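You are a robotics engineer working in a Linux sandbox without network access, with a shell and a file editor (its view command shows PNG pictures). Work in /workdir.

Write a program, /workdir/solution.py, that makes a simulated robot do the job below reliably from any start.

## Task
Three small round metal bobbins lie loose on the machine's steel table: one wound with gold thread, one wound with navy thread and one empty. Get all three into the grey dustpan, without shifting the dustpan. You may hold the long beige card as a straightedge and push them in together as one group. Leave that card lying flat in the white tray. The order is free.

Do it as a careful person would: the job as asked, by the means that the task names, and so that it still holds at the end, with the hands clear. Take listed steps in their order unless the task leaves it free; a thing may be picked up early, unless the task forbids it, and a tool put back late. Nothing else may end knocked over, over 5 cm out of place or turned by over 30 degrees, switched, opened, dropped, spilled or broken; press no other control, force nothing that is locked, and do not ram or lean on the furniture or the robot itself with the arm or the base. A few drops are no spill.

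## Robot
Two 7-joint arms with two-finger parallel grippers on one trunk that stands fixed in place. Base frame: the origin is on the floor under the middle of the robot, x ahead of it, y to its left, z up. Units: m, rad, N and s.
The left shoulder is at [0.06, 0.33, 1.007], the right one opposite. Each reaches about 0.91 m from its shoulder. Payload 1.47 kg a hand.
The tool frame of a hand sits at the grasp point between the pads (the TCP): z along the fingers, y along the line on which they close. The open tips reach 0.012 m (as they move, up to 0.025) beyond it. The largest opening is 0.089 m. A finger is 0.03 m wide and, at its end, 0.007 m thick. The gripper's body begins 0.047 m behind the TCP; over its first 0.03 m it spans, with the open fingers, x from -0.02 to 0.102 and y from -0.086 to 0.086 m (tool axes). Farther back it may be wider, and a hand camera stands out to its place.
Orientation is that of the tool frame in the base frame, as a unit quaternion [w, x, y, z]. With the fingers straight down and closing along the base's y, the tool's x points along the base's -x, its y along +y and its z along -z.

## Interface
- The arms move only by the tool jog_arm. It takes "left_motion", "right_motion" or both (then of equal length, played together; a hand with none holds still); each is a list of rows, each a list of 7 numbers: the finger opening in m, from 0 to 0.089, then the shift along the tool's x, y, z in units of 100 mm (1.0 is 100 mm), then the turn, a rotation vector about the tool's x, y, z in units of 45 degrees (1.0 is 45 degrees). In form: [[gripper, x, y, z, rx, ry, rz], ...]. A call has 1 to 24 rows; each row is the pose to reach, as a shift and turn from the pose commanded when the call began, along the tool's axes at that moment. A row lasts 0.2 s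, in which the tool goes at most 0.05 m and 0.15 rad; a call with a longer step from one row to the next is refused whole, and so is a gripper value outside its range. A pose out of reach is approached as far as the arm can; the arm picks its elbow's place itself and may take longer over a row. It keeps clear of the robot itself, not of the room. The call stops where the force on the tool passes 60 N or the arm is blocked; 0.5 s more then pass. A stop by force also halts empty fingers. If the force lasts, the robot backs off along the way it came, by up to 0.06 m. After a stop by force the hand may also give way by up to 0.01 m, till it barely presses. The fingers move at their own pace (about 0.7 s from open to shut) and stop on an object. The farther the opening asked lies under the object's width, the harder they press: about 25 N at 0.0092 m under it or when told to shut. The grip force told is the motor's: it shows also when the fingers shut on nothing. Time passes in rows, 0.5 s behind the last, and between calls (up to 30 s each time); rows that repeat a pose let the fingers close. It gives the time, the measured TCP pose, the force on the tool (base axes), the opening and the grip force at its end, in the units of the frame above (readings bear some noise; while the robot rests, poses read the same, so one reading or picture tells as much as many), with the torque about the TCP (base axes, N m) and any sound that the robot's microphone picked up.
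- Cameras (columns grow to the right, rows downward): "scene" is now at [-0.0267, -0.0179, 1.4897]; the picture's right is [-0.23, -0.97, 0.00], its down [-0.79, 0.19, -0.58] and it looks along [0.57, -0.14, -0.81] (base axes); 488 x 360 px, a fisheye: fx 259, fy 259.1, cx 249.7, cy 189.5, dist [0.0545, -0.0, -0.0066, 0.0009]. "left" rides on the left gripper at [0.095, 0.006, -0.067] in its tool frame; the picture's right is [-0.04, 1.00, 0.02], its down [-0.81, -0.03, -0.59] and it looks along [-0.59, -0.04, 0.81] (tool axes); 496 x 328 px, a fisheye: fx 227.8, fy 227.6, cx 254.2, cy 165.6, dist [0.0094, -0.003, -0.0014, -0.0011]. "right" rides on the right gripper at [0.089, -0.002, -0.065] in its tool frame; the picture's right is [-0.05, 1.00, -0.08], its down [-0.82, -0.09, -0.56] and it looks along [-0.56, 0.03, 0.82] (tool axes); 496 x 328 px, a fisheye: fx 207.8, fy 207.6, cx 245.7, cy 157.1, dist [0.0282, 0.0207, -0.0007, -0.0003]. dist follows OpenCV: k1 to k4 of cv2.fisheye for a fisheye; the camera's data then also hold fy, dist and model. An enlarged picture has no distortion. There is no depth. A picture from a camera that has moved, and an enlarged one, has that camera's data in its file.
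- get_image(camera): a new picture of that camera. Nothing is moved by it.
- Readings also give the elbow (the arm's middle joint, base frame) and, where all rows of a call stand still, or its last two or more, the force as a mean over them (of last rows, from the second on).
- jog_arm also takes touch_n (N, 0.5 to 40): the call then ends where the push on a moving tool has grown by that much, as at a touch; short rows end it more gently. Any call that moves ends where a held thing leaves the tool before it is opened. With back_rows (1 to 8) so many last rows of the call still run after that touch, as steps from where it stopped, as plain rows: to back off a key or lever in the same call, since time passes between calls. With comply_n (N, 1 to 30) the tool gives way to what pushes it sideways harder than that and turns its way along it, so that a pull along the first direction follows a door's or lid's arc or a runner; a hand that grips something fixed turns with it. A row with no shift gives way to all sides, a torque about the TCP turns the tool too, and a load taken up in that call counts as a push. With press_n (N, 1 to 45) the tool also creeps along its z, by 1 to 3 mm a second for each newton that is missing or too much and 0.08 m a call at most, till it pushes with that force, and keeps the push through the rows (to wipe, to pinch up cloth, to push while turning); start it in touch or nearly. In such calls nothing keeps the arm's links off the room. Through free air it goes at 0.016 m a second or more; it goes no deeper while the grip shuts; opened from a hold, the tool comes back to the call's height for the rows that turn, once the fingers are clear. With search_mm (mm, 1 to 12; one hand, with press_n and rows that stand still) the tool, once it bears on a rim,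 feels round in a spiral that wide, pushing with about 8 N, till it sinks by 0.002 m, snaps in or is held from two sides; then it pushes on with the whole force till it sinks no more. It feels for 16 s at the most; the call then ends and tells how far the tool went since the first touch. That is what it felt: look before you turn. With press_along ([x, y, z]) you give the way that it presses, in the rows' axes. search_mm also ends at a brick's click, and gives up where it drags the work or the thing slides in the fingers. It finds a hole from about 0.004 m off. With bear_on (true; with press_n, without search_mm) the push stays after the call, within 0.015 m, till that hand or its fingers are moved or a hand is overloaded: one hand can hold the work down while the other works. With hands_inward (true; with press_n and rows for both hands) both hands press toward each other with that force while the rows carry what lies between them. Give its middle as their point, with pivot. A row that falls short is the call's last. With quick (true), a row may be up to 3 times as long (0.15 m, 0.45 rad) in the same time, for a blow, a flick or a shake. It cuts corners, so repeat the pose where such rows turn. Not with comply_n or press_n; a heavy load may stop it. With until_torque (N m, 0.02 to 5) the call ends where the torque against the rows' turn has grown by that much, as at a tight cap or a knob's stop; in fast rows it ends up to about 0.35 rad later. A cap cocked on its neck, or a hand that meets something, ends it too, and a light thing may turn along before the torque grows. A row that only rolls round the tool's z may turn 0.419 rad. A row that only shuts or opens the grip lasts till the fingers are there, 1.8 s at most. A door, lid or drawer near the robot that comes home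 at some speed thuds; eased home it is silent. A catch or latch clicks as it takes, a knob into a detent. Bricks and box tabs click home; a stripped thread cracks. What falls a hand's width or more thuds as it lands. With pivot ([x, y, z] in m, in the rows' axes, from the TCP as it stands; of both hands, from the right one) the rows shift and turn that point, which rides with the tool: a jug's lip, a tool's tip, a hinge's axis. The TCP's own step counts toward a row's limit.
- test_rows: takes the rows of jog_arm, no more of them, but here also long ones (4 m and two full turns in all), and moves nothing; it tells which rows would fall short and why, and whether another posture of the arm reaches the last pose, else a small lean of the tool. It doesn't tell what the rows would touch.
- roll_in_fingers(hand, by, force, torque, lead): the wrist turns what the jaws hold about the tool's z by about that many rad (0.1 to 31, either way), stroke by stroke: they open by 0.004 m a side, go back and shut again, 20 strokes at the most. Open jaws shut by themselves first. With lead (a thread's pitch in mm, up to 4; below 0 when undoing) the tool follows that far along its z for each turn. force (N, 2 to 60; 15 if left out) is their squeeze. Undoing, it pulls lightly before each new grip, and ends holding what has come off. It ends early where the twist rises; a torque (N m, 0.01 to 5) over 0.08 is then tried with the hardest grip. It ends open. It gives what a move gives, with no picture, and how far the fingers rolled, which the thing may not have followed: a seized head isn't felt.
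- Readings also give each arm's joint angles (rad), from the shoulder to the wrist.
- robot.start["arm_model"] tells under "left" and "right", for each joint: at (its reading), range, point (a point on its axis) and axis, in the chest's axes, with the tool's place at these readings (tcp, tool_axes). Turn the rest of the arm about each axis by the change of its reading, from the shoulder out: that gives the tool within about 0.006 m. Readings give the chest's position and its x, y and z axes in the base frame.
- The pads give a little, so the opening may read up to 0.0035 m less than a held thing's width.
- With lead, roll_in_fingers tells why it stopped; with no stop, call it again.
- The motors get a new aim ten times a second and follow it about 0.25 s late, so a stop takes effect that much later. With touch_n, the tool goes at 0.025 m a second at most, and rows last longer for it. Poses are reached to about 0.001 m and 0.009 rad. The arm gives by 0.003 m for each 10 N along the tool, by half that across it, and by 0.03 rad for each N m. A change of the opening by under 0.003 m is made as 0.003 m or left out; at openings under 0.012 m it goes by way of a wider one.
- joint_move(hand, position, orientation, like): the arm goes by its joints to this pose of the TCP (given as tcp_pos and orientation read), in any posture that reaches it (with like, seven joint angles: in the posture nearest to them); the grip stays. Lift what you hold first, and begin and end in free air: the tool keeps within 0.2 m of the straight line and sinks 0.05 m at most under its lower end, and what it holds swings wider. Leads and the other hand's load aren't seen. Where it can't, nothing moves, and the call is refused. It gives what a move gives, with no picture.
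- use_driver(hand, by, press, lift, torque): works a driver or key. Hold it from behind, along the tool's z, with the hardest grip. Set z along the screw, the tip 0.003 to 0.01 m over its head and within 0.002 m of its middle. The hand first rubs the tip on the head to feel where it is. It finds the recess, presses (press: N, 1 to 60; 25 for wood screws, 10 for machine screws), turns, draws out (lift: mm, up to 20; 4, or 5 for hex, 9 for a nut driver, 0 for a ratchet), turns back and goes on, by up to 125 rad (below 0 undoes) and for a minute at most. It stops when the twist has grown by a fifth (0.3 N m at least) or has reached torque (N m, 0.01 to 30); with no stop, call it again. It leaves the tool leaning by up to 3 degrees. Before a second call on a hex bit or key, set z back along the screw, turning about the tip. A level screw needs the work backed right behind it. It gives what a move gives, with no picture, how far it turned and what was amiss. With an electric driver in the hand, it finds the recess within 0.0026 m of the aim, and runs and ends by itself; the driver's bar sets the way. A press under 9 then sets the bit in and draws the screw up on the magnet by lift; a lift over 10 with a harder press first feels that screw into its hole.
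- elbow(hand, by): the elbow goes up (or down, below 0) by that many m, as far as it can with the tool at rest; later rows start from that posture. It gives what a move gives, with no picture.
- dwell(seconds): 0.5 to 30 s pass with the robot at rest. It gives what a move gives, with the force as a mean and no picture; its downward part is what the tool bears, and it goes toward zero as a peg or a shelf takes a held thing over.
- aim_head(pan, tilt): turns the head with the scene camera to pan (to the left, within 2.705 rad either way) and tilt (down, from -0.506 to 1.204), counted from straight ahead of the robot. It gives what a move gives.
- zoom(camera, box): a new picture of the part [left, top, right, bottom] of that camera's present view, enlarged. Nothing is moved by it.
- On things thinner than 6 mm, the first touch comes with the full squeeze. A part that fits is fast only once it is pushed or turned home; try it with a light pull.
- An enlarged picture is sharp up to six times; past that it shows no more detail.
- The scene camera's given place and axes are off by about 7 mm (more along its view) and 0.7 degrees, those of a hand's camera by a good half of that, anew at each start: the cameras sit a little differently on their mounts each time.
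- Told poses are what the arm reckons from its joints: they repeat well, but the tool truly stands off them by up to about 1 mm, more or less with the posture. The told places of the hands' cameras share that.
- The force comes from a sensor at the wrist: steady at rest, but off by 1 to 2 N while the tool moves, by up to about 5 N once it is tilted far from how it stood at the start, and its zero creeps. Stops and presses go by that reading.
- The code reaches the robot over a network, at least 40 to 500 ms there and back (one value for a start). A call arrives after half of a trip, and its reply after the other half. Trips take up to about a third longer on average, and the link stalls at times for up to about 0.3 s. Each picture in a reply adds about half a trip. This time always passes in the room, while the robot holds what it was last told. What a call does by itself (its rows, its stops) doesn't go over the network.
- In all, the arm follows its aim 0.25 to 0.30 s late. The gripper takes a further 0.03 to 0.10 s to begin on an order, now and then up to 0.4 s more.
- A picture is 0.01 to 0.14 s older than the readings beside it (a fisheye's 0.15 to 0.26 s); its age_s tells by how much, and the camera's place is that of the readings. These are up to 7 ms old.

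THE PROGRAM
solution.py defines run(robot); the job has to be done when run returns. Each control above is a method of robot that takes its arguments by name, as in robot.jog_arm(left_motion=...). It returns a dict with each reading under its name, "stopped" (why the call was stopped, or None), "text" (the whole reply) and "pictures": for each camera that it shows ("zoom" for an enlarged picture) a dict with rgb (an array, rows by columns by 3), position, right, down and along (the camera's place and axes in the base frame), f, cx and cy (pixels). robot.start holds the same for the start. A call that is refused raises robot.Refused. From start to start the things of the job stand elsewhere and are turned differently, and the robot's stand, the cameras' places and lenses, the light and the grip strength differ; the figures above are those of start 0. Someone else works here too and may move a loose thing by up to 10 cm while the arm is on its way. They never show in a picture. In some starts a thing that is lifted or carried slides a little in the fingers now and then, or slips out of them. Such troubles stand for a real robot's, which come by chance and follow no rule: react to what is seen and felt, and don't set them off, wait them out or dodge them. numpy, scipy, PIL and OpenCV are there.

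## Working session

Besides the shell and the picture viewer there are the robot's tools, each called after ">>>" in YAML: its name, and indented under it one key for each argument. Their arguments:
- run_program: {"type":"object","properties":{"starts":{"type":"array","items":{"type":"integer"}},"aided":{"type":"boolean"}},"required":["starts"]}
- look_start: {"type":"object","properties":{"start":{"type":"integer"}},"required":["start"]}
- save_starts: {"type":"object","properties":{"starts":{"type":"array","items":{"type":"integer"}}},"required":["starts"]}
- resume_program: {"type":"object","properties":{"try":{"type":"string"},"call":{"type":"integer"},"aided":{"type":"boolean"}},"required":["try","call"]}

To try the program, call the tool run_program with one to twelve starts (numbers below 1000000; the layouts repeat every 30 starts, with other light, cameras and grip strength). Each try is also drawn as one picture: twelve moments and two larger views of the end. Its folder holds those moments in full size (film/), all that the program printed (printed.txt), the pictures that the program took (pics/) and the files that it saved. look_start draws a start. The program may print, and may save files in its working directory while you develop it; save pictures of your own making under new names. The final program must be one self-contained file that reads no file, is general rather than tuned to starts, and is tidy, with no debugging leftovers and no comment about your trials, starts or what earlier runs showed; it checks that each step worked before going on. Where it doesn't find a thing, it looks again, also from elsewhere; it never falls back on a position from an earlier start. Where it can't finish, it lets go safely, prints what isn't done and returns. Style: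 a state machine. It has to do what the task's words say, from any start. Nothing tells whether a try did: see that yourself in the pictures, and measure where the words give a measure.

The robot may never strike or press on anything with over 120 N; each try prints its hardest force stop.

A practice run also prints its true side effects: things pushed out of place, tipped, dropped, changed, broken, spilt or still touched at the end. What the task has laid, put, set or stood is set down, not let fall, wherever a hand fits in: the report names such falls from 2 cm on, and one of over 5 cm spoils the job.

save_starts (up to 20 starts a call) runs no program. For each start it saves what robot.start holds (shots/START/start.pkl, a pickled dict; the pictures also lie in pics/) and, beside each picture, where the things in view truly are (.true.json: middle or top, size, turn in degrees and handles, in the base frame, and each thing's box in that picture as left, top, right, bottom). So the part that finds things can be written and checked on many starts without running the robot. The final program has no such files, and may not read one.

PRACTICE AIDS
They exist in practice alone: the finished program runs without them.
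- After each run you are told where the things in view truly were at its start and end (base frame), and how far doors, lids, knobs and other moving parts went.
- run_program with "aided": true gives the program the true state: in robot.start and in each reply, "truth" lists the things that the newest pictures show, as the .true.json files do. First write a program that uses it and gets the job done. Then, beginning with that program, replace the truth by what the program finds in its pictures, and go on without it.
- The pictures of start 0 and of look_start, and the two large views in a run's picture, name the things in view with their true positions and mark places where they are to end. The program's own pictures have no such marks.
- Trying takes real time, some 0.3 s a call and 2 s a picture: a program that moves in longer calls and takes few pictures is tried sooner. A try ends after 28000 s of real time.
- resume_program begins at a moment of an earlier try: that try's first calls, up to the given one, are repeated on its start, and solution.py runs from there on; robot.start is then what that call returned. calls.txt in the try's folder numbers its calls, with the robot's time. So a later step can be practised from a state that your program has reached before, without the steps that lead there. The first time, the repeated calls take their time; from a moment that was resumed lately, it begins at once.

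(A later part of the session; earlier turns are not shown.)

View /workdir/dev/a.png

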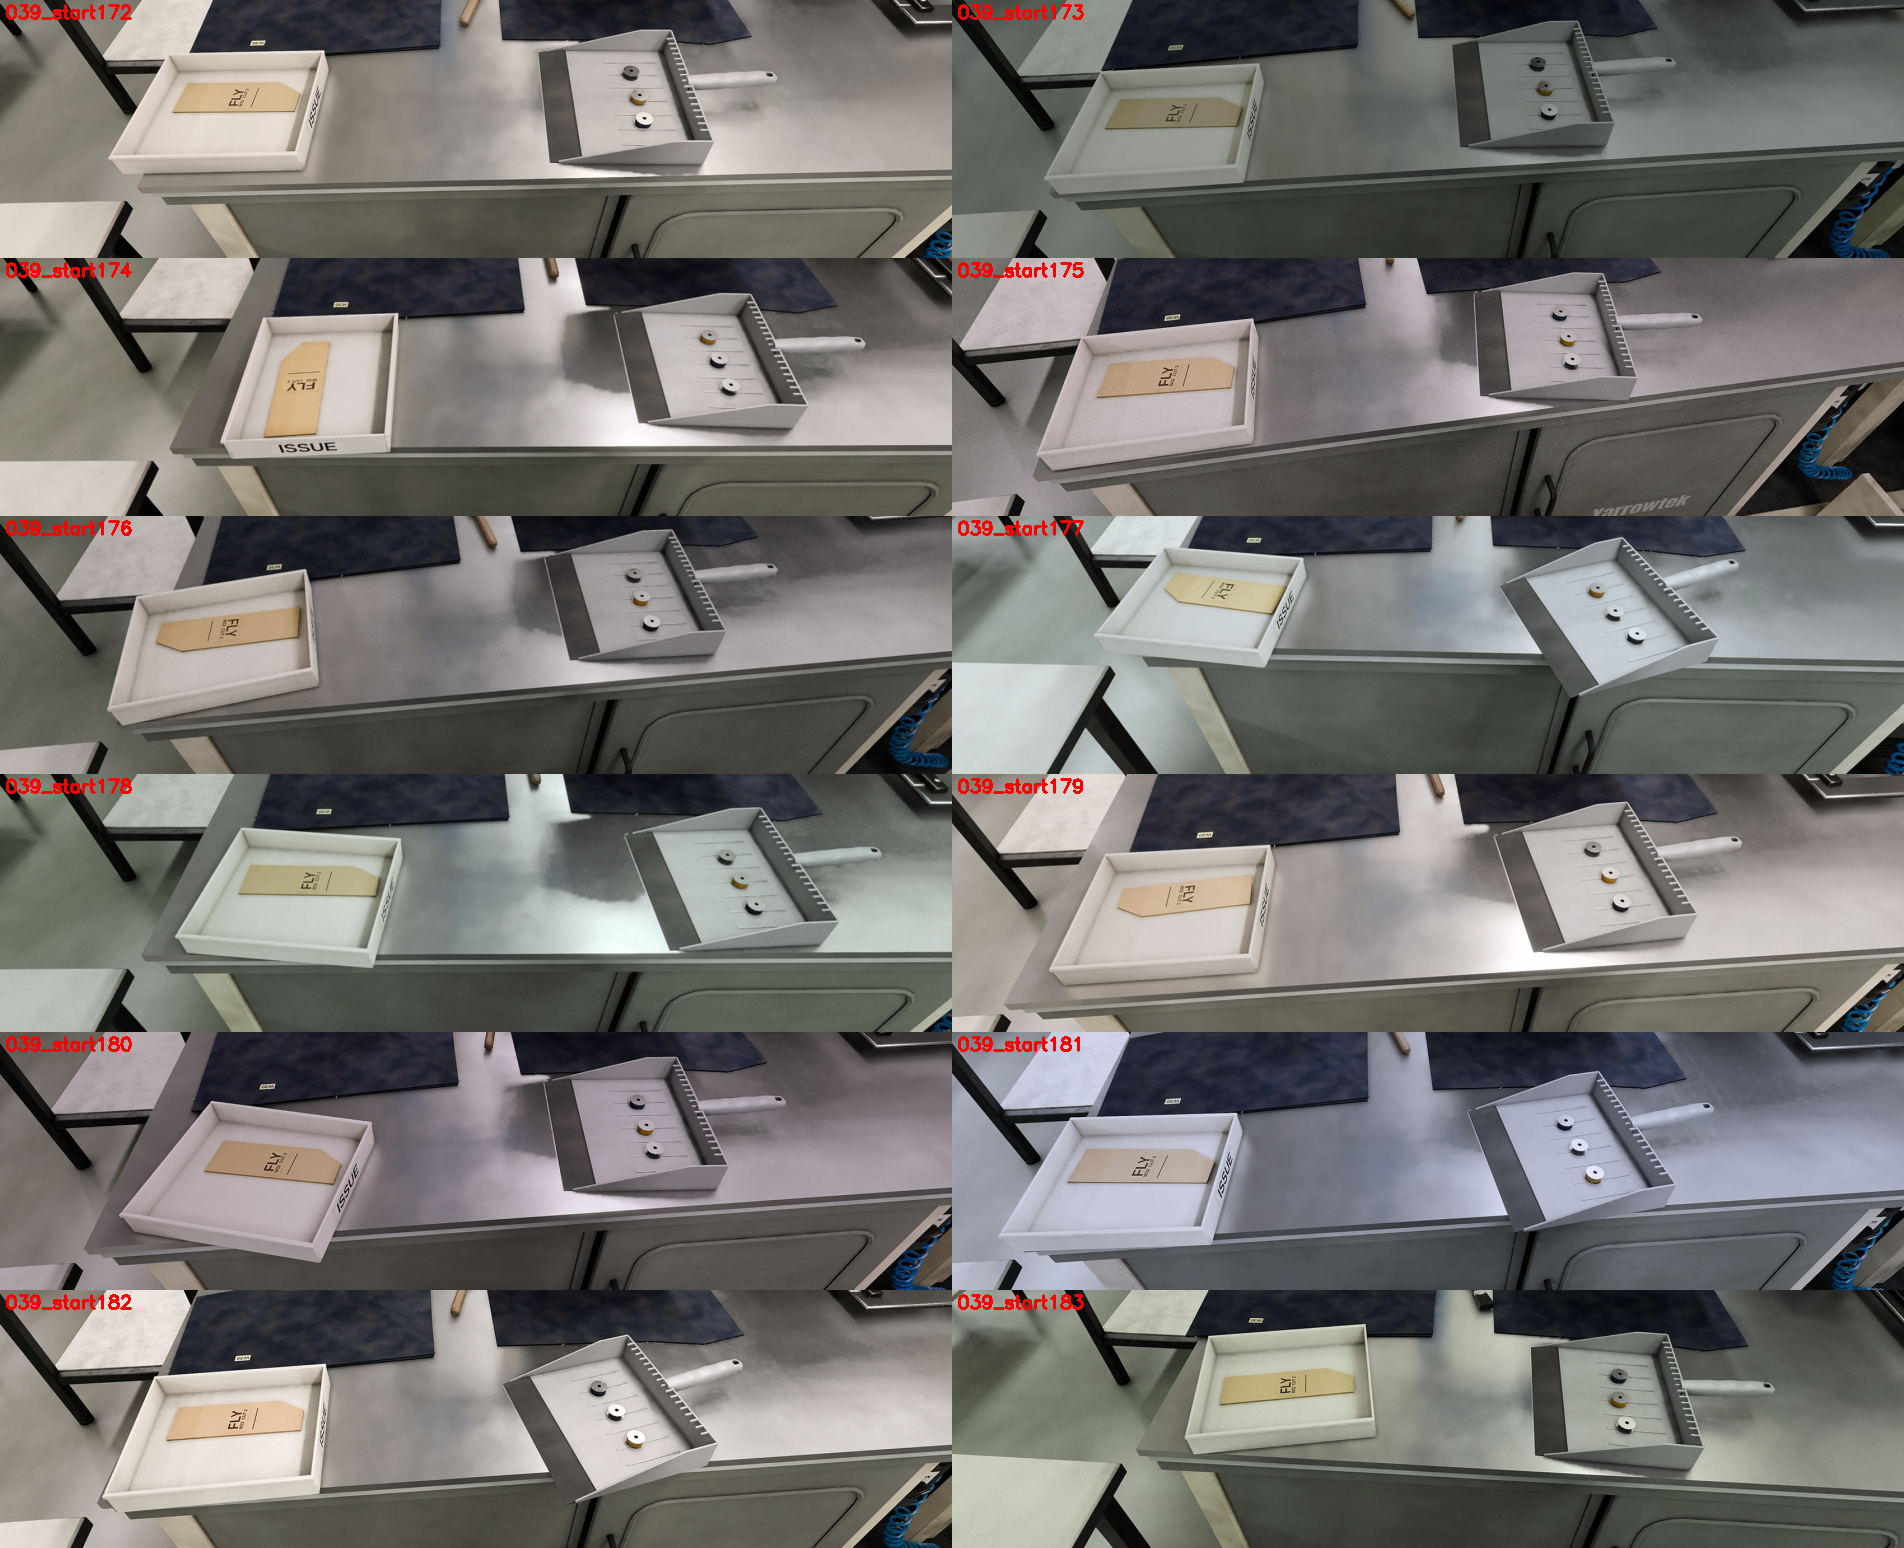

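>>> run_program:
  starts: [184,185,186,187,188,189,190,191,192,193,194,195]

```text
start 184: the program ran to its end; ended at 290 s after 155 calls; force stops 0; side effects: none; picture: runs/040_start184/film.png
truly, at the start (base frame, m): full gold bobbin middle [0.583, 0.158, 0.929], turned 69.0 degrees; dustpan top [0.465, -0.263, 0.929], turned -115.0 degrees; empty bobbin middle [0.635, 0.141, 0.929], turned -160.0 degrees; full navy bobbin middle [0.626, 0.091, 0.929], turned 77.0 degrees; fly pattern middle [0.463, 0.085, 0.925], turned 161.0 degrees; issue tray top [0.567, 0.315, 0.927], turned -6.0 degrees; issue tray middle [0.567, 0.315, 0.943], turned -6.0 degrees; dustpan middle [0.481, -0.229, 0.956], turned -115.0 degrees
truly, at the end (base frame, m): full gold bobbin middle [0.515, -0.276, 0.933], turned 70.0 degrees; dustpan top [0.465, -0.263, 0.929], turned -115.0 degrees; empty bobbin middle [0.467, -0.251, 0.933], turned -160.0 degrees; full navy bobbin middle [0.418, -0.228, 0.933], turned 76.0 degrees; fly pattern middle [0.6, 0.308, 0.929], turned 172.0 degrees; issue tray top [0.567, 0.315, 0.927], turned -6.0 degrees; second pocket setter start button middle [0.668, -0.711, 1.129], slid to -0.0 (shut 0.0, open 0.005)
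truly, parts that move: second pocket setter start button slides from 0 (shut) to 5 (open) mm: -0 at the start, -0 to -0 on the way, -0 at the end; second pocket setter folder slides from 0 (shut) to 100 (open) mm: -0 at the start, -0 to -0 on the way, -0 at the end
Done: the three bobbins are in the dustpan and the card lies flat in the tray.

start 185: the program ran to its end; ended at 362 s after 156 calls; force stops 0; side effects: none; picture: runs/040_start185/film.png
truly, at the start (base frame, m): full gold bobbin middle [0.57, -0.008, 0.924], turned -35.0 degrees; dustpan top [0.62, -0.195, 0.923], turned 98.0 degrees; empty bobbin middle [0.665, 0.047, 0.924], turned -95.0 degrees; full navy bobbin middle [0.674, 0.126, 0.924], turned -2.0 degrees; fly pattern middle [0.522, 0.195, 0.92], turned 99.0 degrees; issue tray top [0.538, 0.414, 0.921], turned 7.0 degrees; dustpan middle [0.625, -0.232, 0.95], turned 98.0 degrees; issue tray middle [0.538, 0.414, 0.937], turned 7.0 degrees
truly, at the end (base frame, m): full gold bobbin middle [0.672, -0.189, 0.927], turned -116.0 degrees; dustpan top [0.62, -0.195, 0.923], turned 98.0 degrees; empty bobbin middle [0.568, -0.202, 0.927], turned -94.0 degrees; full navy bobbin middle [0.624, -0.191, 0.927], turned -44.0 degrees; fly pattern middle [0.577, 0.418, 0.923], turned 2.0 degrees; issue tray top [0.538, 0.414, 0.921], turned 7.0 degrees; issue tray middle [0.538, 0.414, 0.937], turned 7.0 degrees
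truly, parts that move: second pocket setter folder slides from 0 (shut) to 100 (open) mm: -0 at the start, -0 to -0 on the way, -0 at the end; second pocket setter start button slides from 0 (shut) to 5 (open) mm: -0 at the start, -0 to -0 on the way, -0 at the end
Done: the three bobbins are in the dustpan and the card lies flat in the tray.

start 186: the program ran to its end; ended at 288 s after 152 calls; force stops 0; side effects: none; picture: runs/040_start186/film.png
truly, at the start (base frame, m): full gold bobbin middle [0.677, -0.115, 0.92], turned -23.0 degrees; dustpan top [0.545, -0.461, 0.92], turned 112.0 degrees; empty bobbin middle [0.682, -0.176, 0.92], turned 21.0 degrees; full navy bobbin middle [0.668, -0.269, 0.92], turned 27.0 degrees; fly pattern middle [0.57, -0.038, 0.916], turned 95.0 degrees; issue tray top [0.609, 0.238, 0.918], turned -4.0 degrees; issue tray middle [0.609, 0.238, 0.934], turned -4.0 degrees; dustpan middle [0.559, -0.496, 0.946], turned 112.0 degrees
truly, at the end (base frame, m): full gold bobbin middle [0.545, -0.47, 0.924], turned -64.0 degrees; dustpan top [0.545, -0.461, 0.92], turned 112.0 degrees; empty bobbin middle [0.496, -0.49, 0.924], turned -18.0 degrees; full navy bobbin middle [0.598, -0.448, 0.924], turned -12.0 degrees; fly pattern middle [0.645, 0.236, 0.919], turned 180.0 degrees; issue tray top [0.609, 0.238, 0.918], turned -4.0 degrees; dustpan middle [0.559, -0.496, 0.946], turned 112.0 degrees
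truly, parts that move: second pocket setter folder slides from 0 (shut) to 100 (open) mm: -0 at the start, -0 to -0 on the way, -0 at the end; second pocket setter start button slides from 0 (shut) to 5 (open) mm: -0 at the start, -0 to -0 on the way, -0 at the end; second pocket setter emergency stop slides from 0 (shut) to 13 (open) mm: 0 at the start, 0 to 0 on the way, 0 at the end; second pocket setter cupboard door turns from 0 (shut) to 100 (open) degrees: 0 at the start, 0 to 0 on the way, 0 at the end
Done: the three bobbins are in the dustpan and the card lies flat in the tray.

start 187: the program ran to its end; ended at 323 s after 160 calls; force stops 0; side effects: none; picture: runs/040_start187/film.png
truly, at the start (base frame, m): full gold bobbin middle [0.597, -0.094, 0.934], turned -48.0 degrees; dustpan top [0.561, -0.263, 0.934], turned 90.0 degrees; empty bobbin middle [0.575, 0.02, 0.934], turned -93.0 degrees; full navy bobbin middle [0.62, 0.155, 0.934], turned 40.0 degrees; fly pattern middle [0.455, 0.059, 0.93], turned 3.0 degrees; issue tray top [0.532, 0.32, 0.932], turned 2.0 degrees; issue tray middle [0.532, 0.32, 0.948], turned 2.0 degrees; dustpan middle [0.561, -0.301, 0.96], turned 90.0 degrees
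truly, at the end (base frame, m): full gold bobbin middle [0.612, -0.267, 0.938], turned -89.0 degrees; dustpan top [0.561, -0.263, 0.934], turned 90.0 degrees; empty bobbin middle [0.5, -0.267, 0.938], turned -93.0 degrees; full navy bobbin middle [0.553, -0.268, 0.938], turned 40.0 degrees; fly pattern middle [0.577, 0.323, 0.933], turned 1.0 degrees; issue tray top [0.535, 0.32, 0.932], turned 3.0 degrees
truly, parts that move: second pocket setter folder slides from 0 (shut) to 100 (open) mm: -0 at the start, -0 to -0 on the way, -0 at the end; second pocket setter start button slides from 0 (shut) to 5 (open) mm: -0 at the start, -0 to -0 on the way, -0 at the end
Done: the three bobbins are in the dustpan and the card lies flat in the tray.

start 188: the program ran to its end; ended at 262 s after 137 calls; force stops 0; side effects: none; picture: runs/040_start188/film.png
truly, at the start (base frame, m): full gold bobbin middle [0.506, 0.041, 0.93], turned -21.0 degrees; dustpan top [0.583, -0.372, 0.93], turned 82.0 degrees; empty bobbin middle [0.632, -0.132, 0.93], turned 120.0 degrees; full navy bobbin middle [0.498, -0.119, 0.93], turned -7.0 degrees; fly pattern middle [0.553, -0.058, 0.926], turned -5.0 degrees; issue tray top [0.608, 0.228, 0.928], turned 86.0 degrees; issue tray middle [0.608, 0.228, 0.944], turned 86.0 degrees; dustpan middle [0.578, -0.41, 0.956], turned 82.0 degrees
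truly, at the end (base frame, m): full gold bobbin middle [0.577, -0.38, 0.934], turned -21.0 degrees; dustpan top [0.583, -0.372, 0.93], turned 82.0 degrees; empty bobbin middle [0.634, -0.387, 0.934], turned 120.0 degrees; full navy bobbin middle [0.525, -0.371, 0.934], turned -8.0 degrees; fly pattern middle [0.611, 0.257, 0.929], turned 91.0 degrees; issue tray top [0.608, 0.228, 0.928], turned 86.0 degrees
truly, parts that move: second pocket setter folder slides from 0 (shut) to 100 (open) mm: -0 at the start, -0 to -0 on the way, -0 at the end; second pocket setter start button slides from 0 (shut) to 5 (open) mm: -0 at the start, -0 to -0 on the way, -0 at the end; second pocket setter emergency stop slides from 0 (shut) to 13 (open) mm: 0 at the start, 0 to 0 on the way, 0 at the end
Done: the three bobbins are in the dustpan and the card lies flat in the tray.

start 189: the program ran to its end; ended at 316 s after 152 calls; force stops 0; side effects: none; picture: runs/040_start189/film.png
truly, at the start (base frame, m): full gold bobbin middle [0.59, 0.084, 0.927], turned -51.0 degrees; dustpan top [0.53, -0.25, 0.927], turned 90.0 degrees; empty bobbin middle [0.595, 0.15, 0.927], turned 157.0 degrees; full navy bobbin middle [0.584, -0.011, 0.927], turned 175.0 degrees; fly pattern middle [0.478, 0.069, 0.923], turned -28.0 degrees; issue tray top [0.508, 0.344, 0.925], turned -4.0 degrees; issue tray middle [0.508, 0.344, 0.941], turned -4.0 degrees; dustpan middle [0.53, -0.288, 0.953], turned 90.0 degrees
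truly, at the end (base frame, m): full gold bobbin middle [0.47, -0.25, 0.931], turned -51.0 degrees; dustpan top [0.53, -0.25, 0.927], turned 90.0 degrees; empty bobbin middle [0.525, -0.25, 0.931], turned 157.0 degrees; full navy bobbin middle [0.582, -0.253, 0.931], turned 169.0 degrees; fly pattern middle [0.544, 0.344, 0.926], turned -8.0 degrees; issue tray top [0.508, 0.344, 0.925], turned -4.0 degrees; issue tray middle [0.508, 0.344, 0.941], turned -4.0 degrees
truly, parts that move: second pocket setter folder slides from 0 (shut) to 100 (open) mm: -0 at the start, -0 to -0 on the way, -0 at the end; second pocket setter start button slides from 0 (shut) to 5 (open) mm: -0 at the start, -0 to -0 on the way, -0 at the end
Done: the three bobbins are in the dustpan and the card lies flat in the tray.

start 190: the program ran to its end; ended at 312 s after 152 calls; force stops 0; side effects: none; picture: runs/040_start190/film.png
truly, at the start (base frame, m): full gold bobbin middle [0.522, 0.076, 0.918], turned 93.0 degrees; dustpan top [0.571, -0.35, 0.918], turned 82.0 degrees; empty bobbin middle [0.667, -0.066, 0.918], turned -125.0 degrees; full navy bobbin middle [0.605, -0.042, 0.918], turned -172.0 degrees; fly pattern middle [0.552, -0.165, 0.914], turned -96.0 degrees; issue tray top [0.611, 0.234, 0.916], turned -4.0 degrees; dustpan middle [0.565, -0.387, 0.944], turned 82.0 degrees
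truly, at the end (base frame, m): full gold bobbin middle [0.569, -0.362, 0.922], turned 91.0 degrees; dustpan top [0.572, -0.35, 0.918], turned 82.0 degrees; empty bobbin middle [0.622, -0.367, 0.922], turned -165.0 degrees; full navy bobbin middle [0.514, -0.351, 0.922], turned -168.0 degrees; fly pattern middle [0.647, 0.233, 0.917], turned -1.0 degrees; issue tray top [0.611, 0.234, 0.916], turned -4.0 degrees
truly, parts that move: second pocket setter folder slides from 0 (shut) to 100 (open) mm: -0 at the start, -0 to -0 on the way, -0 at the end; second pocket setter start button slides from 0 (shut) to 5 (open) mm: -0 at the start, -0 to -0 on the way, -0 at the end; second pocket setter emergency stop slides from 0 (shut) to 13 (open) mm: 0 at the start, 0 to 0 on the way, 0 at the end
Done: the three bobbins are in the dustpan and the card lies flat in the tray.

start 191: the program ran to its end; ended at 286 s after 150 calls; force stops 0; side effects: none; picture: runs/040_start191/film.png
truly, at the start (base frame, m): full gold bobbin middle [0.529, 0.166, 0.93], turned -104.0 degrees; dustpan top [0.551, -0.255, 0.93], turned 98.0 degrees; empty bobbin middle [0.633, 0.022, 0.93], turned -8.0 degrees; full navy bobbin middle [0.538, -0.022, 0.93], turned 161.0 degrees; fly pattern middle [0.448, 0.092, 0.926], turned 5.0 degrees; issue tray top [0.455, 0.344, 0.928], turned 1.0 degrees; issue tray middle [0.455, 0.344, 0.944], turned 1.0 degrees; dustpan middle [0.556, -0.293, 0.957], turned 98.0 degrees
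truly, at the end (base frame, m): full gold bobbin middle [0.552, -0.26, 0.934], turned -104.0 degrees; dustpan top [0.552, -0.255, 0.93], turned 98.0 degrees; empty bobbin middle [0.498, -0.269, 0.934], turned -47.0 degrees; full navy bobbin middle [0.606, -0.252, 0.934], turned 160.0 degrees; fly pattern middle [0.493, 0.346, 0.93], turned -3.0 degrees; issue tray top [0.455, 0.344, 0.928], turned 1.0 degrees; issue tray middle [0.455, 0.344, 0.944], turned 1.0 degrees
truly, parts that move: second pocket setter folder slides from 0 (shut) to 100 (open) mm: -0 at the start, -0 to -0 on the way, -0 at the end; second pocket setter start button slides from 0 (shut) to 5 (open) mm: -0 at the start, -0 to -0 on the way, -0 at the end
Done: the three bobbins are in the dustpan and the card lies flat in the tray.

start 192: the program ran to its end; ended at 382 s after 160 calls; force stops 0; side effects: none; picture: runs/040_start192/film.png
truly, at the start (base frame, m): full gold bobbin middle [0.62, -0.053, 0.922], turned 126.0 degrees; dustpan top [0.626, -0.3, 0.922], turned 80.0 degrees; empty bobbin middle [0.664, -0.085, 0.922], turned -56.0 degrees; full navy bobbin middle [0.699, -0.039, 0.922], turned -3.0 degrees; fly pattern middle [0.574, 0.065, 0.919], turned -103.0 degrees; issue tray top [0.606, 0.271, 0.92], turned 6.0 degrees; issue tray middle [0.606, 0.271, 0.936], turned 6.0 degrees; dustpan middle [0.619, -0.337, 0.949], turned 80.0 degrees
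truly, at the end (base frame, m): full gold bobbin middle [0.574, -0.303, 0.926], turned 86.0 degrees; dustpan top [0.626, -0.3, 0.922], turned 80.0 degrees; full navy bobbin middle [0.626, -0.315, 0.926], turned -41.0 degrees; fly pattern middle [0.642, 0.274, 0.922], turned 9.0 degrees; issue tray top [0.606, 0.271, 0.92], turned 6.0 degrees
truly, parts that move: second pocket setter folder slides from 0 (shut) to 100 (open) mm: -0 at the start, -0 to -0 on the way, -0 at the end; second pocket setter start button slides from 0 (shut) to 5 (open) mm: -0 at the start, -0 to -0 on the way, -0 at the end; second pocket setter emergency stop slides from 0 (shut) to 13 (open) mm: 0 at the start, 0 to 0 on the way, 0 at the end
Done: the three bobbins are in the dustpan and the card lies flat in the tray.

start 193: the program ran to its end; ended at 275 s after 149 calls; force stops 0; side effects: none; picture: runs/040_start193/film.png
truly, at the start (base frame, m): full gold bobbin middle [0.588, -0.012, 0.917], turned 3.0 degrees; dustpan top [0.584, -0.25, 0.917], turned 86.0 degrees; empty bobbin middle [0.602, -0.064, 0.917], turned 108.0 degrees; full navy bobbin middle [0.561, 0.088, 0.917], turned 173.0 degrees; fly pattern middle [0.486, 0.08, 0.913], turned 3.0 degrees; issue tray top [0.525, 0.332, 0.915], turned 2.0 degrees; issue tray middle [0.525, 0.332, 0.93], turned 2.0 degrees; dustpan middle [0.581, -0.288, 0.943], turned 86.0 degrees
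truly, at the end (base frame, m): full gold bobbin middle [0.528, -0.251, 0.921], turned 3.0 degrees; dustpan top [0.584, -0.25, 0.917], turned 86.0 degrees; empty bobbin middle [0.637, -0.259, 0.921], turned 108.0 degrees; full navy bobbin middle [0.58, -0.254, 0.921], turned 173.0 degrees; fly pattern middle [0.562, 0.334, 0.916], turned -1.0 degrees; issue tray top [0.525, 0.332, 0.915], turned 2.0 degrees
truly, parts that move: second pocket setter folder slides from 0 (shut) to 100 (open) mm: -0 at the start, -0 to -0 on the way, -0 at the end; second pocket setter start button slides from 0 (shut) to 5 (open) mm: -0 at the start, -0 to -0 on the way, -0 at the end
Done: the three bobbins are in the dustpan and the card lies flat in the tray.

start 194: the program ran to its end; ended at 286 s after 159 calls; force stops 0; side effects: none; picture: runs/040_start194/film.png
truly, at the start (base frame, m): full gold bobbin middle [0.678, -0.068, 0.929], turned -42.0 degrees; dustpan top [0.592, -0.236, 0.929], turned 83.0 degrees; empty bobbin middle [0.601, 0.076, 0.929], turned -90.0 degrees; full navy bobbin middle [0.535, 0.191, 0.929], turned -53.0 degrees; fly pattern middle [0.548, 0.006, 0.925], turned -98.0 degrees; issue tray top [0.506, 0.346, 0.927], turned 2.0 degrees; second pocket setter start button middle [0.858, -0.613, 1.129], slid to -0.0 (shut 0.0, open 0.005)
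truly, at the end (base frame, m): full gold bobbin middle [0.645, -0.245, 0.933], turned -43.0 degrees; dustpan top [0.592, -0.236, 0.929], turned 83.0 degrees; empty bobbin middle [0.532, -0.23, 0.933], turned -90.0 degrees; full navy bobbin middle [0.583, -0.234, 0.933], turned -54.0 degrees; fly pattern middle [0.543, 0.346, 0.929], turned 177.0 degrees; issue tray top [0.506, 0.346, 0.927], turned 2.0 degrees; issue tray middle [0.506, 0.346, 0.944], turned 2.0 degrees
truly, parts that move: second pocket setter start button slides from 0 (shut) to 5 (open) mm: -0 at the start, -0 to -0 on the way, -0 at the end; second pocket setter folder slides from 0 (shut) to 100 (open) mm: -0 at the start, -0 to -0 on the way, -0 at the end
Done: the three bobbins are in the dustpan and the card lies flat in the tray.

start 195: the program ran to its end; ended at 282 s after 152 calls; force stops 0; side effects: none; picture: runs/040_start195/film.png
truly, at the start (base frame, m): full gold bobbin middle [0.635, -0.092, 0.933], turned 112.0 degrees; dustpan top [0.601, -0.343, 0.933], turned 87.0 degrees; empty bobbin middle [0.663, -0.064, 0.933], turned -20.0 degrees; full navy bobbin middle [0.614, -0.133, 0.933], turned 57.0 degrees; fly pattern middle [0.544, 0.01, 0.929], turned -3.0 degrees; issue tray top [0.606, 0.28, 0.931], turned -3.0 degrees; issue tray middle [0.606, 0.28, 0.947], turned -3.0 degrees; dustpan middle [0.599, -0.381, 0.959], turned 87.0 degrees
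truly, at the end (base frame, m): full gold bobbin middle [0.547, -0.348, 0.937], turned 116.0 degrees; dustpan top [0.601, -0.343, 0.933], turned 87.0 degrees; empty bobbin middle [0.603, -0.349, 0.937], turned -57.0 degrees; full navy bobbin middle [0.657, -0.351, 0.937], turned 57.0 degrees; fly pattern middle [0.644, 0.274, 0.932], turned -8.0 degrees; issue tray top [0.606, 0.28, 0.931], turned -3.0 degrees
truly, parts that move: second pocket setter folder slides from 0 (shut) to 100 (open) mm: -0 at the start, -0 to -0 on the way, -0 at the end; second pocket setter start button slides from 0 (shut) to 5 (open) mm: -0 at the start, -0 to -0 on the way, -0 at the end; second pocket setter emergency stop slides from 0 (shut) to 13 (open) mm: 0 at the start, 0 to 0 on the way, 0 at the end
Done: the three bobbins are in the dustpan and the card lies flat in the tray.
```

```bash
cd /workdir && sed -n 420,860p solution.py
```

```text
def find_leaning_card(views, table, tray, size, region):
    """The card of the known size near the tray, and the rim that it leans on as a frame whose x points downhill
    (None if it lies flat); or None. On the right slope, all views show it in its true size and in one place."""
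    view, top = views[0], table + TRAY_HEIGHT
    flat, level = find_card(view, table + TRAY_FLOOR / 2, region), find_card(view, top, region)
    rims = [tray.part(way * (tray.size - TRAY_WALL) / 2, (0, 0), heading(way)) for way in circle(4)]
    fits = []

    def consider(card, rim, z, gradient):
        misfit = np.abs(card.size * np.hypot(1, gradient @ rot_z(card.yaw)[:2, :2]) / size - 1).sum()
        for other in views[1:]:
            again = find_card(other.sloped((rim or card).xy, gradient), z, region)
            misfit += min(8 * np.abs(card.gap(again.outline())).max(), 0.2) if again else 0.2
        fits.append((misfit, card, rim))

    if flat and not (tray.gap(flat.outline()).min() < -0.018 and tray.gap(flat.outline()).max() > 0.012):
        consider(flat, None, table + TRAY_FLOOR / 2, np.zeros(2))
    for turn, rounds in ((0, 3), (np.pi, 3), (np.pi, 0)) if level else ():      # outward, inward, level on two rims
        rim = max(rims, key=lambda r: r.local(level.outline())[:, 0].max()).part([0, 0], (0, 0), turn)
        card, gradient = level, np.zeros(2)
        while card and rounds:
            gradient = -rim.ahead() * TRAY_HEIGHT / max(rim.local(card.outline())[:, 0].max(), 0.045)
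            card, rounds = find_card(view.sloped(rim.xy, gradient), top, region), rounds - 1
        if card and rim.local(card.xy)[0] > -0.015:
            consider(card, rim, top, gradient)
    misfit, *found = min(fits, key=lambda fit: fit[0], default=[1.0])
    return found if misfit < 0.3 else None


def find_bobbins(view, z, region):
    """Bobbins standing on the level z, the clearest first, as (score, xy): a dark hole in an even disc."""
    cell = 0.001
    places = region.world(grid(*[np.arange(-s / 2, s / 2, cell) for s in region.size]))
    tone, top = view.tone(0.5), z + BOBBIN_HEIGHT
    image = view.sample(tone, at_height(places, top))
    hollow = cv2.GaussianBlur(image, (0, 0), 4) - cv2.GaussianBlur(image, (0, 0), 1.5)
    spots = places[(hollow == cv2.dilate(hollow, np.ones((9, 9)))) & (hollow > 0.06)]
    radii = np.array([0.0006, 0.0014, 0.0052, 0.007, 0.009])
    near = grid(*[np.linspace(-0.004, 0.004, 17)] * 2)
    found = []
    for spot in spots[view.shows(at_height(spots, top), 10)]:
        rings = view.sample(tone, at_height(spot + radii[:, None, None] * circle(16), top))
        hole, disc = rings[:2].mean(), rings[2:]
        score = (np.median(disc) - hole) / (0.025 + disc.std())
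        if score > 3:
            weight = np.maximum((np.median(disc) + hole) / 2 - view.sample(tone, at_height(spot + near, top)), 1e-9)
            found.append((float(score), spot + (weight[..., None] * near).sum((0, 1)) / weight.sum()))
    found.sort(key=lambda item: -item[0])
    return [item for k, item in enumerate(found) if all(distance(item[1], xy) > 0.02 for _, xy in found[:k])]


# ---------------------------------------------------------------- the arms

DOWN = np.diag([-1.0, 1.0, -1.0])                               # fingers down, closing along y
LEVEL = np.array([[0.0, 0, 1], [-1, 0, 0], [0, -1, 0]])         # fingers along x, one over the other
SAFE_HEIGHT = 0.12                                              # of the TCP over the table, for moves by the joints
TOUCH = 3.0


class Setback(Exception):
    """A step didn't work out."""


class Shortfall(Setback):
    """A hand didn't get all the way to its aim."""


def tip_reach(opening):
    """How far the fingertips stand beyond the TCP."""
    return np.interp(opening, [0.025, 0.04, 0.06, 0.089], [0.024, 0.023, 0.020, 0.012])


@dataclass
class Pose:
    position: np.ndarray
    axes: np.ndarray
    opening: float

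    @classmethod
    def standing(cls, xy, z, axes, opening):
        """The pose with the fingertips round xy and their lowest corner at the height z."""
        tips = at_height(xy, z + 0.015 * abs(axes[2, 0]))
        return cls(tips - tip_reach(opening) * axes[:, 2], axes, opening)

    def shifted(self, vector):
        return replace(self, position=self.position + vector)

    def backed(self, length):
        return self.shifted(-length * self.axes[:, 2])

    def at_height(self, z):
        return replace(self, position=at_height(self.position, z))

    def tip_height(self):
        return self.position[2] + tip_reach(self.opening) * self.axes[2, 2] - 0.015 * abs(self.axes[2, 0])

    def hull(self):
        """Points on the outside of the fingers, the gripper's body, its camera and the wrist."""
        half, tip = self.opening / 2, tip_reach(self.opening)
        profile = [(half, tip), (half + 0.007, tip), (half + 0.012, tip - 0.02), (half + 0.02, tip - 0.04)]
        points = [(x, side * y, z) for x in (-0.015, 0, 0.015) for side in (-1, 1) for y, z in profile]
        points += [(x, y * (half + 0.042), z) for y in np.linspace(-1, 1, 7)
                   for z, xs in ((-0.047, np.linspace(-0.02, 0.102, 7)), (-0.11, (-0.04, 0.04))) for x in xs]
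        points += [(0.115, y, z) for y in (-0.03, 0.03) for z in (-0.07, -0.11)]
        points += [(x, y, z) for x, y in 0.05 * circle(8) for z in (-0.16, -0.21, -0.26)]
        return np.array(points) @ self.axes.T + self.position


def interpolate(poses, step, turn=0.12):
    """The poses after the first one, with so many between them that none is over step or turn from the last."""
    result = []
    for a, b in zip(poses, poses[1:]):
        shift, twist = b.position - a.position, Rotation.from_matrix(a.axes.T @ b.axes).as_rotvec()
        count = 1 + int(max(np.linalg.norm(shift) / step, np.linalg.norm(twist) / turn))
        result += [Pose(a.position + k * shift, a.axes @ Rotation.from_rotvec(k * twist).as_matrix(), b.opening)
                   for k in np.arange(1, count + 1) / count]
    return result


class Chain:
    """The kinematics of one arm, in the base frame."""

    def __init__(self, start, hand):
        model, chest, origin = start["arm_model"][hand], np.array(start["chest axes"]), start["chest position"]
        self.zero, self.limits = np.array(model["at"]), np.array(model["range"]).T
        self.points, self.axes = np.array(model["point"]) @ chest + origin, np.array(model["axis"]) @ chest
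        self.axes /= np.linalg.norm(self.axes, axis=1, keepdims=True)
        self.tcp, self.tool = np.array(model["tcp"]) @ chest + origin, (np.array(model["tool_axes"]) @ chest).T

    def forward(self, joints):
        """The tool's position and axes, and the Jacobian."""
        turn, shift, points, axes = np.eye(3), np.zeros(3), [], []
        turns = Rotation.from_rotvec(self.axes * (joints - self.zero)[:, None]).as_matrix()
        for point, axis, own in zip(self.points, self.axes, turns):
            points.append(turn @ point + shift)
            axes.append(turn @ axis)
            turn, shift = turn @ own, shift + turn @ (point - own @ point)
        position = turn @ self.tcp + shift
        return position, turn @ self.tool, np.hstack([np.cross(axes, position - points), 0.3 * np.array(axes)]).T

    def solve(self, pose, joints, upright=False):
        """Joint angles for the pose near the given ones, with the elbow bent and the wrist off its stops; or None."""
        joints = np.array(joints, float)
        for attempt in range(40):
            position, axes, jacobian = self.forward(joints)
            error = np.r_[pose.position - position, 0.3 * Rotation.from_matrix(pose.axes @ axes.T).as_rotvec()]
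            settling = upright and attempt < 10
            if np.linalg.norm(error) < 5e-4 and not settling:
                return joints if joints[3] > 0.7 and np.abs(joints[4::2]).max() < 2.92 else None
            inverse = jacobian.T @ np.linalg.inv(jacobian @ jacobian.T + 1e-4 * np.eye(6))
            wish = -0.7 * settling * joints * (np.arange(7) == 2)
            change = inverse @ (error - jacobian @ wish) + wish
            joints = np.clip(joints + change / max(1, np.abs(change).max() / 0.4), *(self.limits + [[0.12], [-0.12]]))
        return None

    def follow(self, joints, poses):
        """The joint angles after jogging through the poses from the given ones, or None."""
        for pose in interpolate([Pose(*self.forward(joints)[:2], 0.0), *poses], 0.025, 0.1):
            before, joints = joints, self.solve(pose, joints)
            if joints is None or np.abs(joints - before).max() > 0.6:
                return None
        return joints


class Arm:
    def __init__(self, robot, hand):
        self.robot, self.hand, self.reading = robot, hand, dict(robot.start)
        self.side = 1 if hand == "left" else -1
        self.chain = Chain(robot.start, hand)
        self.rest = Pose(np.array([0.27, 0.59 * self.side, 1.2]), rot_z(2.05 * self.side) @ DOWN, 0.05)
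        self.holding = False
        self.camera_error = None                                # of the camera's told place, in the tool frame
        camera, pose = View.of(robot.start["pictures"][hand]), self.pose
        self.camera = replace(camera, position=(camera.position - pose.position) @ pose.axes,
                              axes=camera.axes @ pose.axes)

    @property
    def pose(self):
        axes = Rotation.from_quat(np.roll(self.reading[f"{self.hand}_orientation"], -1)).as_matrix()
        return Pose(np.array(self.reading[f"{self.hand}_tcp_pos"]), axes, self.reading[f"{self.hand}_opening"])

    @property
    def joints(self):
        return np.array(self.reading[f"{self.hand}_joint angles"])

    @property
    def torque(self):
        return np.array(self.reading[f"{self.hand}_torque"])

    @property
    def squeeze(self):
        return self.reading[f"{self.hand}_grasp_force"]

    def call(self, control, **arguments):
        try:
            reply = getattr(self.robot, control)(**arguments)
        except self.robot.Refused as refusal:
            raise Setback(f"{control} was refused: {refusal}") from None
        self.reading.update(reply)
        return reply

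    def posture(self, pose):
        """Joint angles for the pose with the elbow up, from which jogs stay off the joints' limits, or None."""
        bearing = heading(pose.position - self.chain.points[1])
        if pose.axes[2, 2] > -0.7:
            seed = [1.2, 0.4, 0, 2.1, -1.3, 1.8, 1.05]
        else:
            seed = [-self.side * bearing, 0.4, 0, 1.5, 0, 1.3, wrap(self.side * (heading(pose.axes[:, 0]) - bearing))]
        return self.chain.solve(pose, seed, upright=True)

    def reaches(self, poses):
        """Whether the arm can travel to the first pose and jog on through the others."""
        joints = self.posture(poses[0])
        return joints is not None and self.chain.follow(joints, poses) is not None

    def sweep(self, poses):
        """The hand's poses on its way through the given ones by the joints."""
        postures = [self.joints, *map(self.posture, poses)]
        return [Pose(*self.chain.forward(joints)[:2], self.pose.opening)
                for a, b in zip(postures, postures[1:]) for joints in np.linspace(a, b, 25)]

    def travel(self, pose, retries=2):
        """Moves by the joints; where the robot finds no way, it tries again from a little higher."""
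        orientation = np.roll(Rotation.from_matrix(pose.axes).as_quat(), 1)
        try:
            reply = self.call("joint_move", hand=self.hand, position=pose.position.tolist(),
                              orientation=orientation.tolist(), like=self.posture(pose).tolist())
        except Setback:
            if not retries:
                raise
            self.jog([self.pose.shifted([-0.01, 0, 0.03])])
            return self.travel(pose, retries - 1)
        if reply["stopped"]:
            raise Setback(reply["stopped"])

    def jog(self, poses, step=0.035, turn=0.12, **options):
        """Moves through the poses on straight lines. Returns whether a touch that was asked for ended the move."""
        path = interpolate([self.pose, *poses], step, turn)
        for first in range(0, len(path), 24):
            part, base = path[first:first + 24], self.pose
            rows = [np.r_[0.0 if self.holding else np.clip(pose.opening, 0, 0.089),
                          (pose.position - base.position) @ base.axes / 0.1,
                          Rotation.from_matrix(base.axes.T @ pose.axes).as_rotvec() / (np.pi / 4)].tolist()
                    for pose in part]
            stopped = self.call("jog_arm", **{f"{self.hand}_motion": rows}, **options)["stopped"]
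            if stopped and "as much as was asked" in stopped:
                return True
            if stopped:
                raise Setback(stopped)
            miss = (self.pose.position - part[-1].position) * [1, 1, "press_n" not in options]
            if np.linalg.norm(miss) > 0.008 or np.abs(self.pose.axes - part[-1].axes).max() > 0.06:
                raise Shortfall(f"the {self.hand} hand fell short of its aim")
        return False

    def feel(self, *poses, step=0.003):
        return self.jog(poses, step, 0.03, touch_n=TOUCH)

    def shut(self):
        """Shuts the fingers and returns the width that stays between them."""
        self.holding = True
        self.jog([self.pose] * 3)
        return self.pose.opening

    def open(self, *openings):
        self.holding = False
        self.jog([replace(self.pose, opening=opening) for opening in openings])

    def look(self, centre, radius):
        """An enlarged picture of a level disc, with the camera's place corrected as far as it is known."""
        pose = self.pose
        camera = replace(self.camera, position=pose.position + pose.axes @ self.camera.position,
                         axes=self.camera.axes @ pose.axes.T)
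        box = camera.box_round(centre + at_height(radius * circle(12), 0.0))
        view = View.of(self.call("zoom", camera=self.hand, box=box)["pictures"]["zoom"])
        if self.camera_error is not None:
            view.position -= pose.axes @ self.camera_error
        return view

    def calibrate(self, sightings):
        """Works out the camera's error from (tool axes, camera's place, point seen) of one point, seen from
        several sides. Returns where the point is."""
        blocks = []
        for axes, camera, point in sightings:
            ray = point - camera
            blocks.append(np.c_[np.eye(2), np.c_[np.eye(2), -ray[:2] / ray[2]] @ axes])
        system = np.vstack([*blocks, 0.15 * np.eye(5)[2:]])
        seen = np.concatenate([*(point[:2] for _, _, point in sightings), np.zeros(3)])
        solution = np.linalg.lstsq(system, seen, rcond=None)[0]
        if np.abs(system @ solution - seen)[:-3].max() > 0.004:
            raise Setback("the thing wasn't in the same place in all pictures")
        self.camera_error = solution[2:]
        return solution[:2]


# ---------------------------------------------------------------- planning

BARE_DEPTH = 0.22           # bare steel from the table's front edge to the cloth
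MACHINE_DEPTH = 0.305       # from the front edge to where the machine hangs over the table
BOBBIN_OPENING, RELEASE_OPENING = 0.048, 0.04
CARRY_HEIGHT = 0.016
CARD_SLANTS, CARD_INSET = np.radians([30, 23]), 0.018   # how the card lies on the table's edge to be taken
CARD_BITE = 0.018                                   # how far the fingers reach onto its faces
CARD_SLACK, CARD_PLAY = 0.007, np.radians(14)       # of the card between fingers that steer it
LEAST_GAPS = np.array([-0.05, -0.002, 0.008, 0.005])    # from the sliding card to the cloth, tray, dustpan, bobbins
GOOD_GAPS = np.array([-0.015, 0.024, 0.048, 0.02])


@dataclass
class Block:
    """An obstacle: a footprint between two heights."""
    footprint: Thing
    top: float
    bottom: float = 0.0

    def gap(self, points):
        return np.max([self.footprint.gap(points), points[..., 2] - self.top, self.bottom - points[..., 2]], 0)


def clearance(points, blocks):
    return min((block.gap(points).min() for block in blocks), default=1.0)


def hulls(poses):
    return np.vstack([pose.hull() for pose in poses])


def by_cost(options):
    return sorted(options, key=lambda pair: pair[0])


def cheapest(options, works):
    """Of (cost, option) pairs, the option of least cost that works, or None."""
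    return next((option for _, option in by_cost(options)[:120] if works(option)), None)


def pitched(yaw, degrees):
    return rot_z(yaw) @ rot_y(np.radians(degrees)) @ LEVEL


@dataclass
class Bench:
    """What lies where on the table, and the moves that fit between it."""
    table: float
    edge: Thing
    pan: Thing
    tray: Thing
    failures: list          # places and headings at which a grip has failed
    card: Thing = None
    bobbins: tuple = ()

    def region(self):
        return self.edge.part([0.13, -0.05], (0.4, 1.3))

    def floor(self, xy):
        """The height of what a thing at xy lies on."""
        return self.table + PAN_FLOOR * (self.pan.gap(xy) < 0) + TRAY_FLOOR * (self.tray.gap(xy) < 0)

    def in_pan(self, xy):
        return self.pan.gap(xy) < 0 and self.pan.local(xy)[0] < 0.032

    def loose_bobbins(self):
        return [xy for xy in self.bobbins if not self.in_pan(xy)]

    def add_card(self, view):
        card = find_card(view, self.table, self.region())
        if card and self.edge.local(card.xy)[0] > -0.015 and self.pan.gap(card.xy) > 0:
            self.card = self.card or card

    def add_bobbins(self, view):
        """Takes in the bobbins that a view shows; the hole in the dustpan's handle isn't one."""
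        hole = view.points(view.pixels(at_height(self.pan.world([-0.22, 0]), self.table + 0.06)),
                           self.table + BOBBIN_HEIGHT)
        for score, xy in find_bobbins(view, self.table, self.region()):
            known = any(distance(xy, other) < 0.02 for other in self.bobbins)
            printed = self.card is not None and self.card.gap(xy) < 0 and score < 12
            if score > 6 and distance(xy, hole) > 0.03 and self.edge.local(xy)[0] > 0 and not known and not printed:
                self.bobbins = (*self.bobbins, xy)[:3]

    def untried(self, xy, yaw, radius):
        return all(distance(xy, bad.xy) > radius or abs(wrap(yaw - bad.yaw, np.pi)) > 0.4 for bad in self.failures)

    def machine(self):
        return Block(self.edge.part([MACHINE_DEPTH + 0.5, 0], (1.0, 3.0)), self.table + 0.7, self.table + 0.095)

    def walls(self):
        """Those of the tray and the dustpan, and the dustpan's handle."""
        parts = [(self.pan.part([-0.1, 0], (0.016, PAN_SIZE[1])), PAN_HEIGHT),
                 (self.pan.part([-0.168, 0], (0.135, 0.03)), 0.064)]
        width, length = self.tray.size
        for side in (-0.5, 0.5):
            parts += [(self.tray.part([side * (width - TRAY_WALL), 0], (TRAY_WALL, length)), TRAY_HEIGHT),
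                      (self.tray.part([0, side * (length - TRAY_WALL)], (width, TRAY_WALL)), TRAY_HEIGHT)]
            parts += [(self.pan.part([x + 0.018, side * 0.24], (0.036, 0.008)),
                       np.interp(x, [-0.055, 0.098], [PAN_HEIGHT, 0.007])) for x in np.arange(-0.108, 0.1, 0.036)]
        return [Block(footprint, self.table + height) for footprint, height in parts]

    def fixtures(self):
        return [self.machine(), *self.walls()]

    def furniture(self):
        return [*self.fixtures(), Block(self.edge.part([0.5, 0], (1.0, 3.0)), self.table)]

    def bobbin_blocks(self, but=(0.0, 0.0)):
        return [Block(Thing(xy, 0.0, (0.023, 0.023)), self.floor(xy) + BOBBIN_HEIGHT)
                for xy in self.bobbins if distance(xy, but) > 0.018]

    def card_blocks(self):
        return [Block(self.card, self.table + CARD_THICKNESS)] if self.card else []

    def gaps(self, xy):
        """How far places on the table are from the cloth, the tray, the dustpan and the nearest bobbin."""
        handle = self.pan.part([-0.168, 0], (0.135, 0.03))
        bobbins = [distance(xy, bobbin) - BOBBIN_RADIUS for bobbin in (self.pan.xy, *self.bobbins)]
        return np.stack([BARE_DEPTH - self.edge.local(xy)[..., 0], self.tray.gap(xy),
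                         np.minimum(self.pan.gap(xy), handle.gap(xy)), np.min(bobbins, 0)], -1)

    def bare_spots(self):
        """Places of bare table in front of the robot, the roomiest first."""
        spots = self.edge.world(grid(np.arange(0.05, 0.17, 0.02), np.arange(-0.3, 0.1, 0.02))).reshape(-1, 2)
        room = np.min([self.gaps(spots).min(-1), self.edge.local(spots)[:, 0],
                       *(block.footprint.gap(spots) for block in self.card_blocks())], 0)
        return spots[np.argsort(-room)[:12]]

    def viewpoints(self, arm, point, length):
        """Poses that aim the tool at a point from that far: from three sides first, then from others."""
        bearing, poses = heading(point - arm.chain.points[0]), []
        for roll in np.linspace(-2.1, 2.1, 7):
            options = [(lean, Pose(point, rot_z(bearing) @ rot_y(-lean) @ rot_z(np.pi + roll) @ DOWN,
                                   arm.pose.opening).backed(length / np.cos(lean)))
                       for lean in (0, 0.2, 0.35, 0.5, 0.65)]
            pose = cheapest(options, lambda p: clearance(p.hull(), self.fixtures()) > 0.015 and arm.reaches([p]))
            poses += [pose] if pose else []
        return [poses[k] for k in dict.fromkeys([len(poses) // 2, 0, len(poses) - 1, *range(len(poses))]) if poses]

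    def bobbin_grip(self, arm, xy, margin):
        """The poses over and at a bobbin with most room for the hand, or None."""
        fixed, floor = self.fixtures() + self.bobbin_blocks(but=xy), self.floor(xy)
        options = []
        for yaw in np.radians(np.arange(0, 360, 10)):
            for lean in (0, 0.17, -0.17, 0.33, -0.33, 0.45, -0.45):
                pose = Pose.standing(xy, floor + 0.001, rot_z(yaw) @ rot_y(lean) @ DOWN, BOBBIN_OPENING)
```

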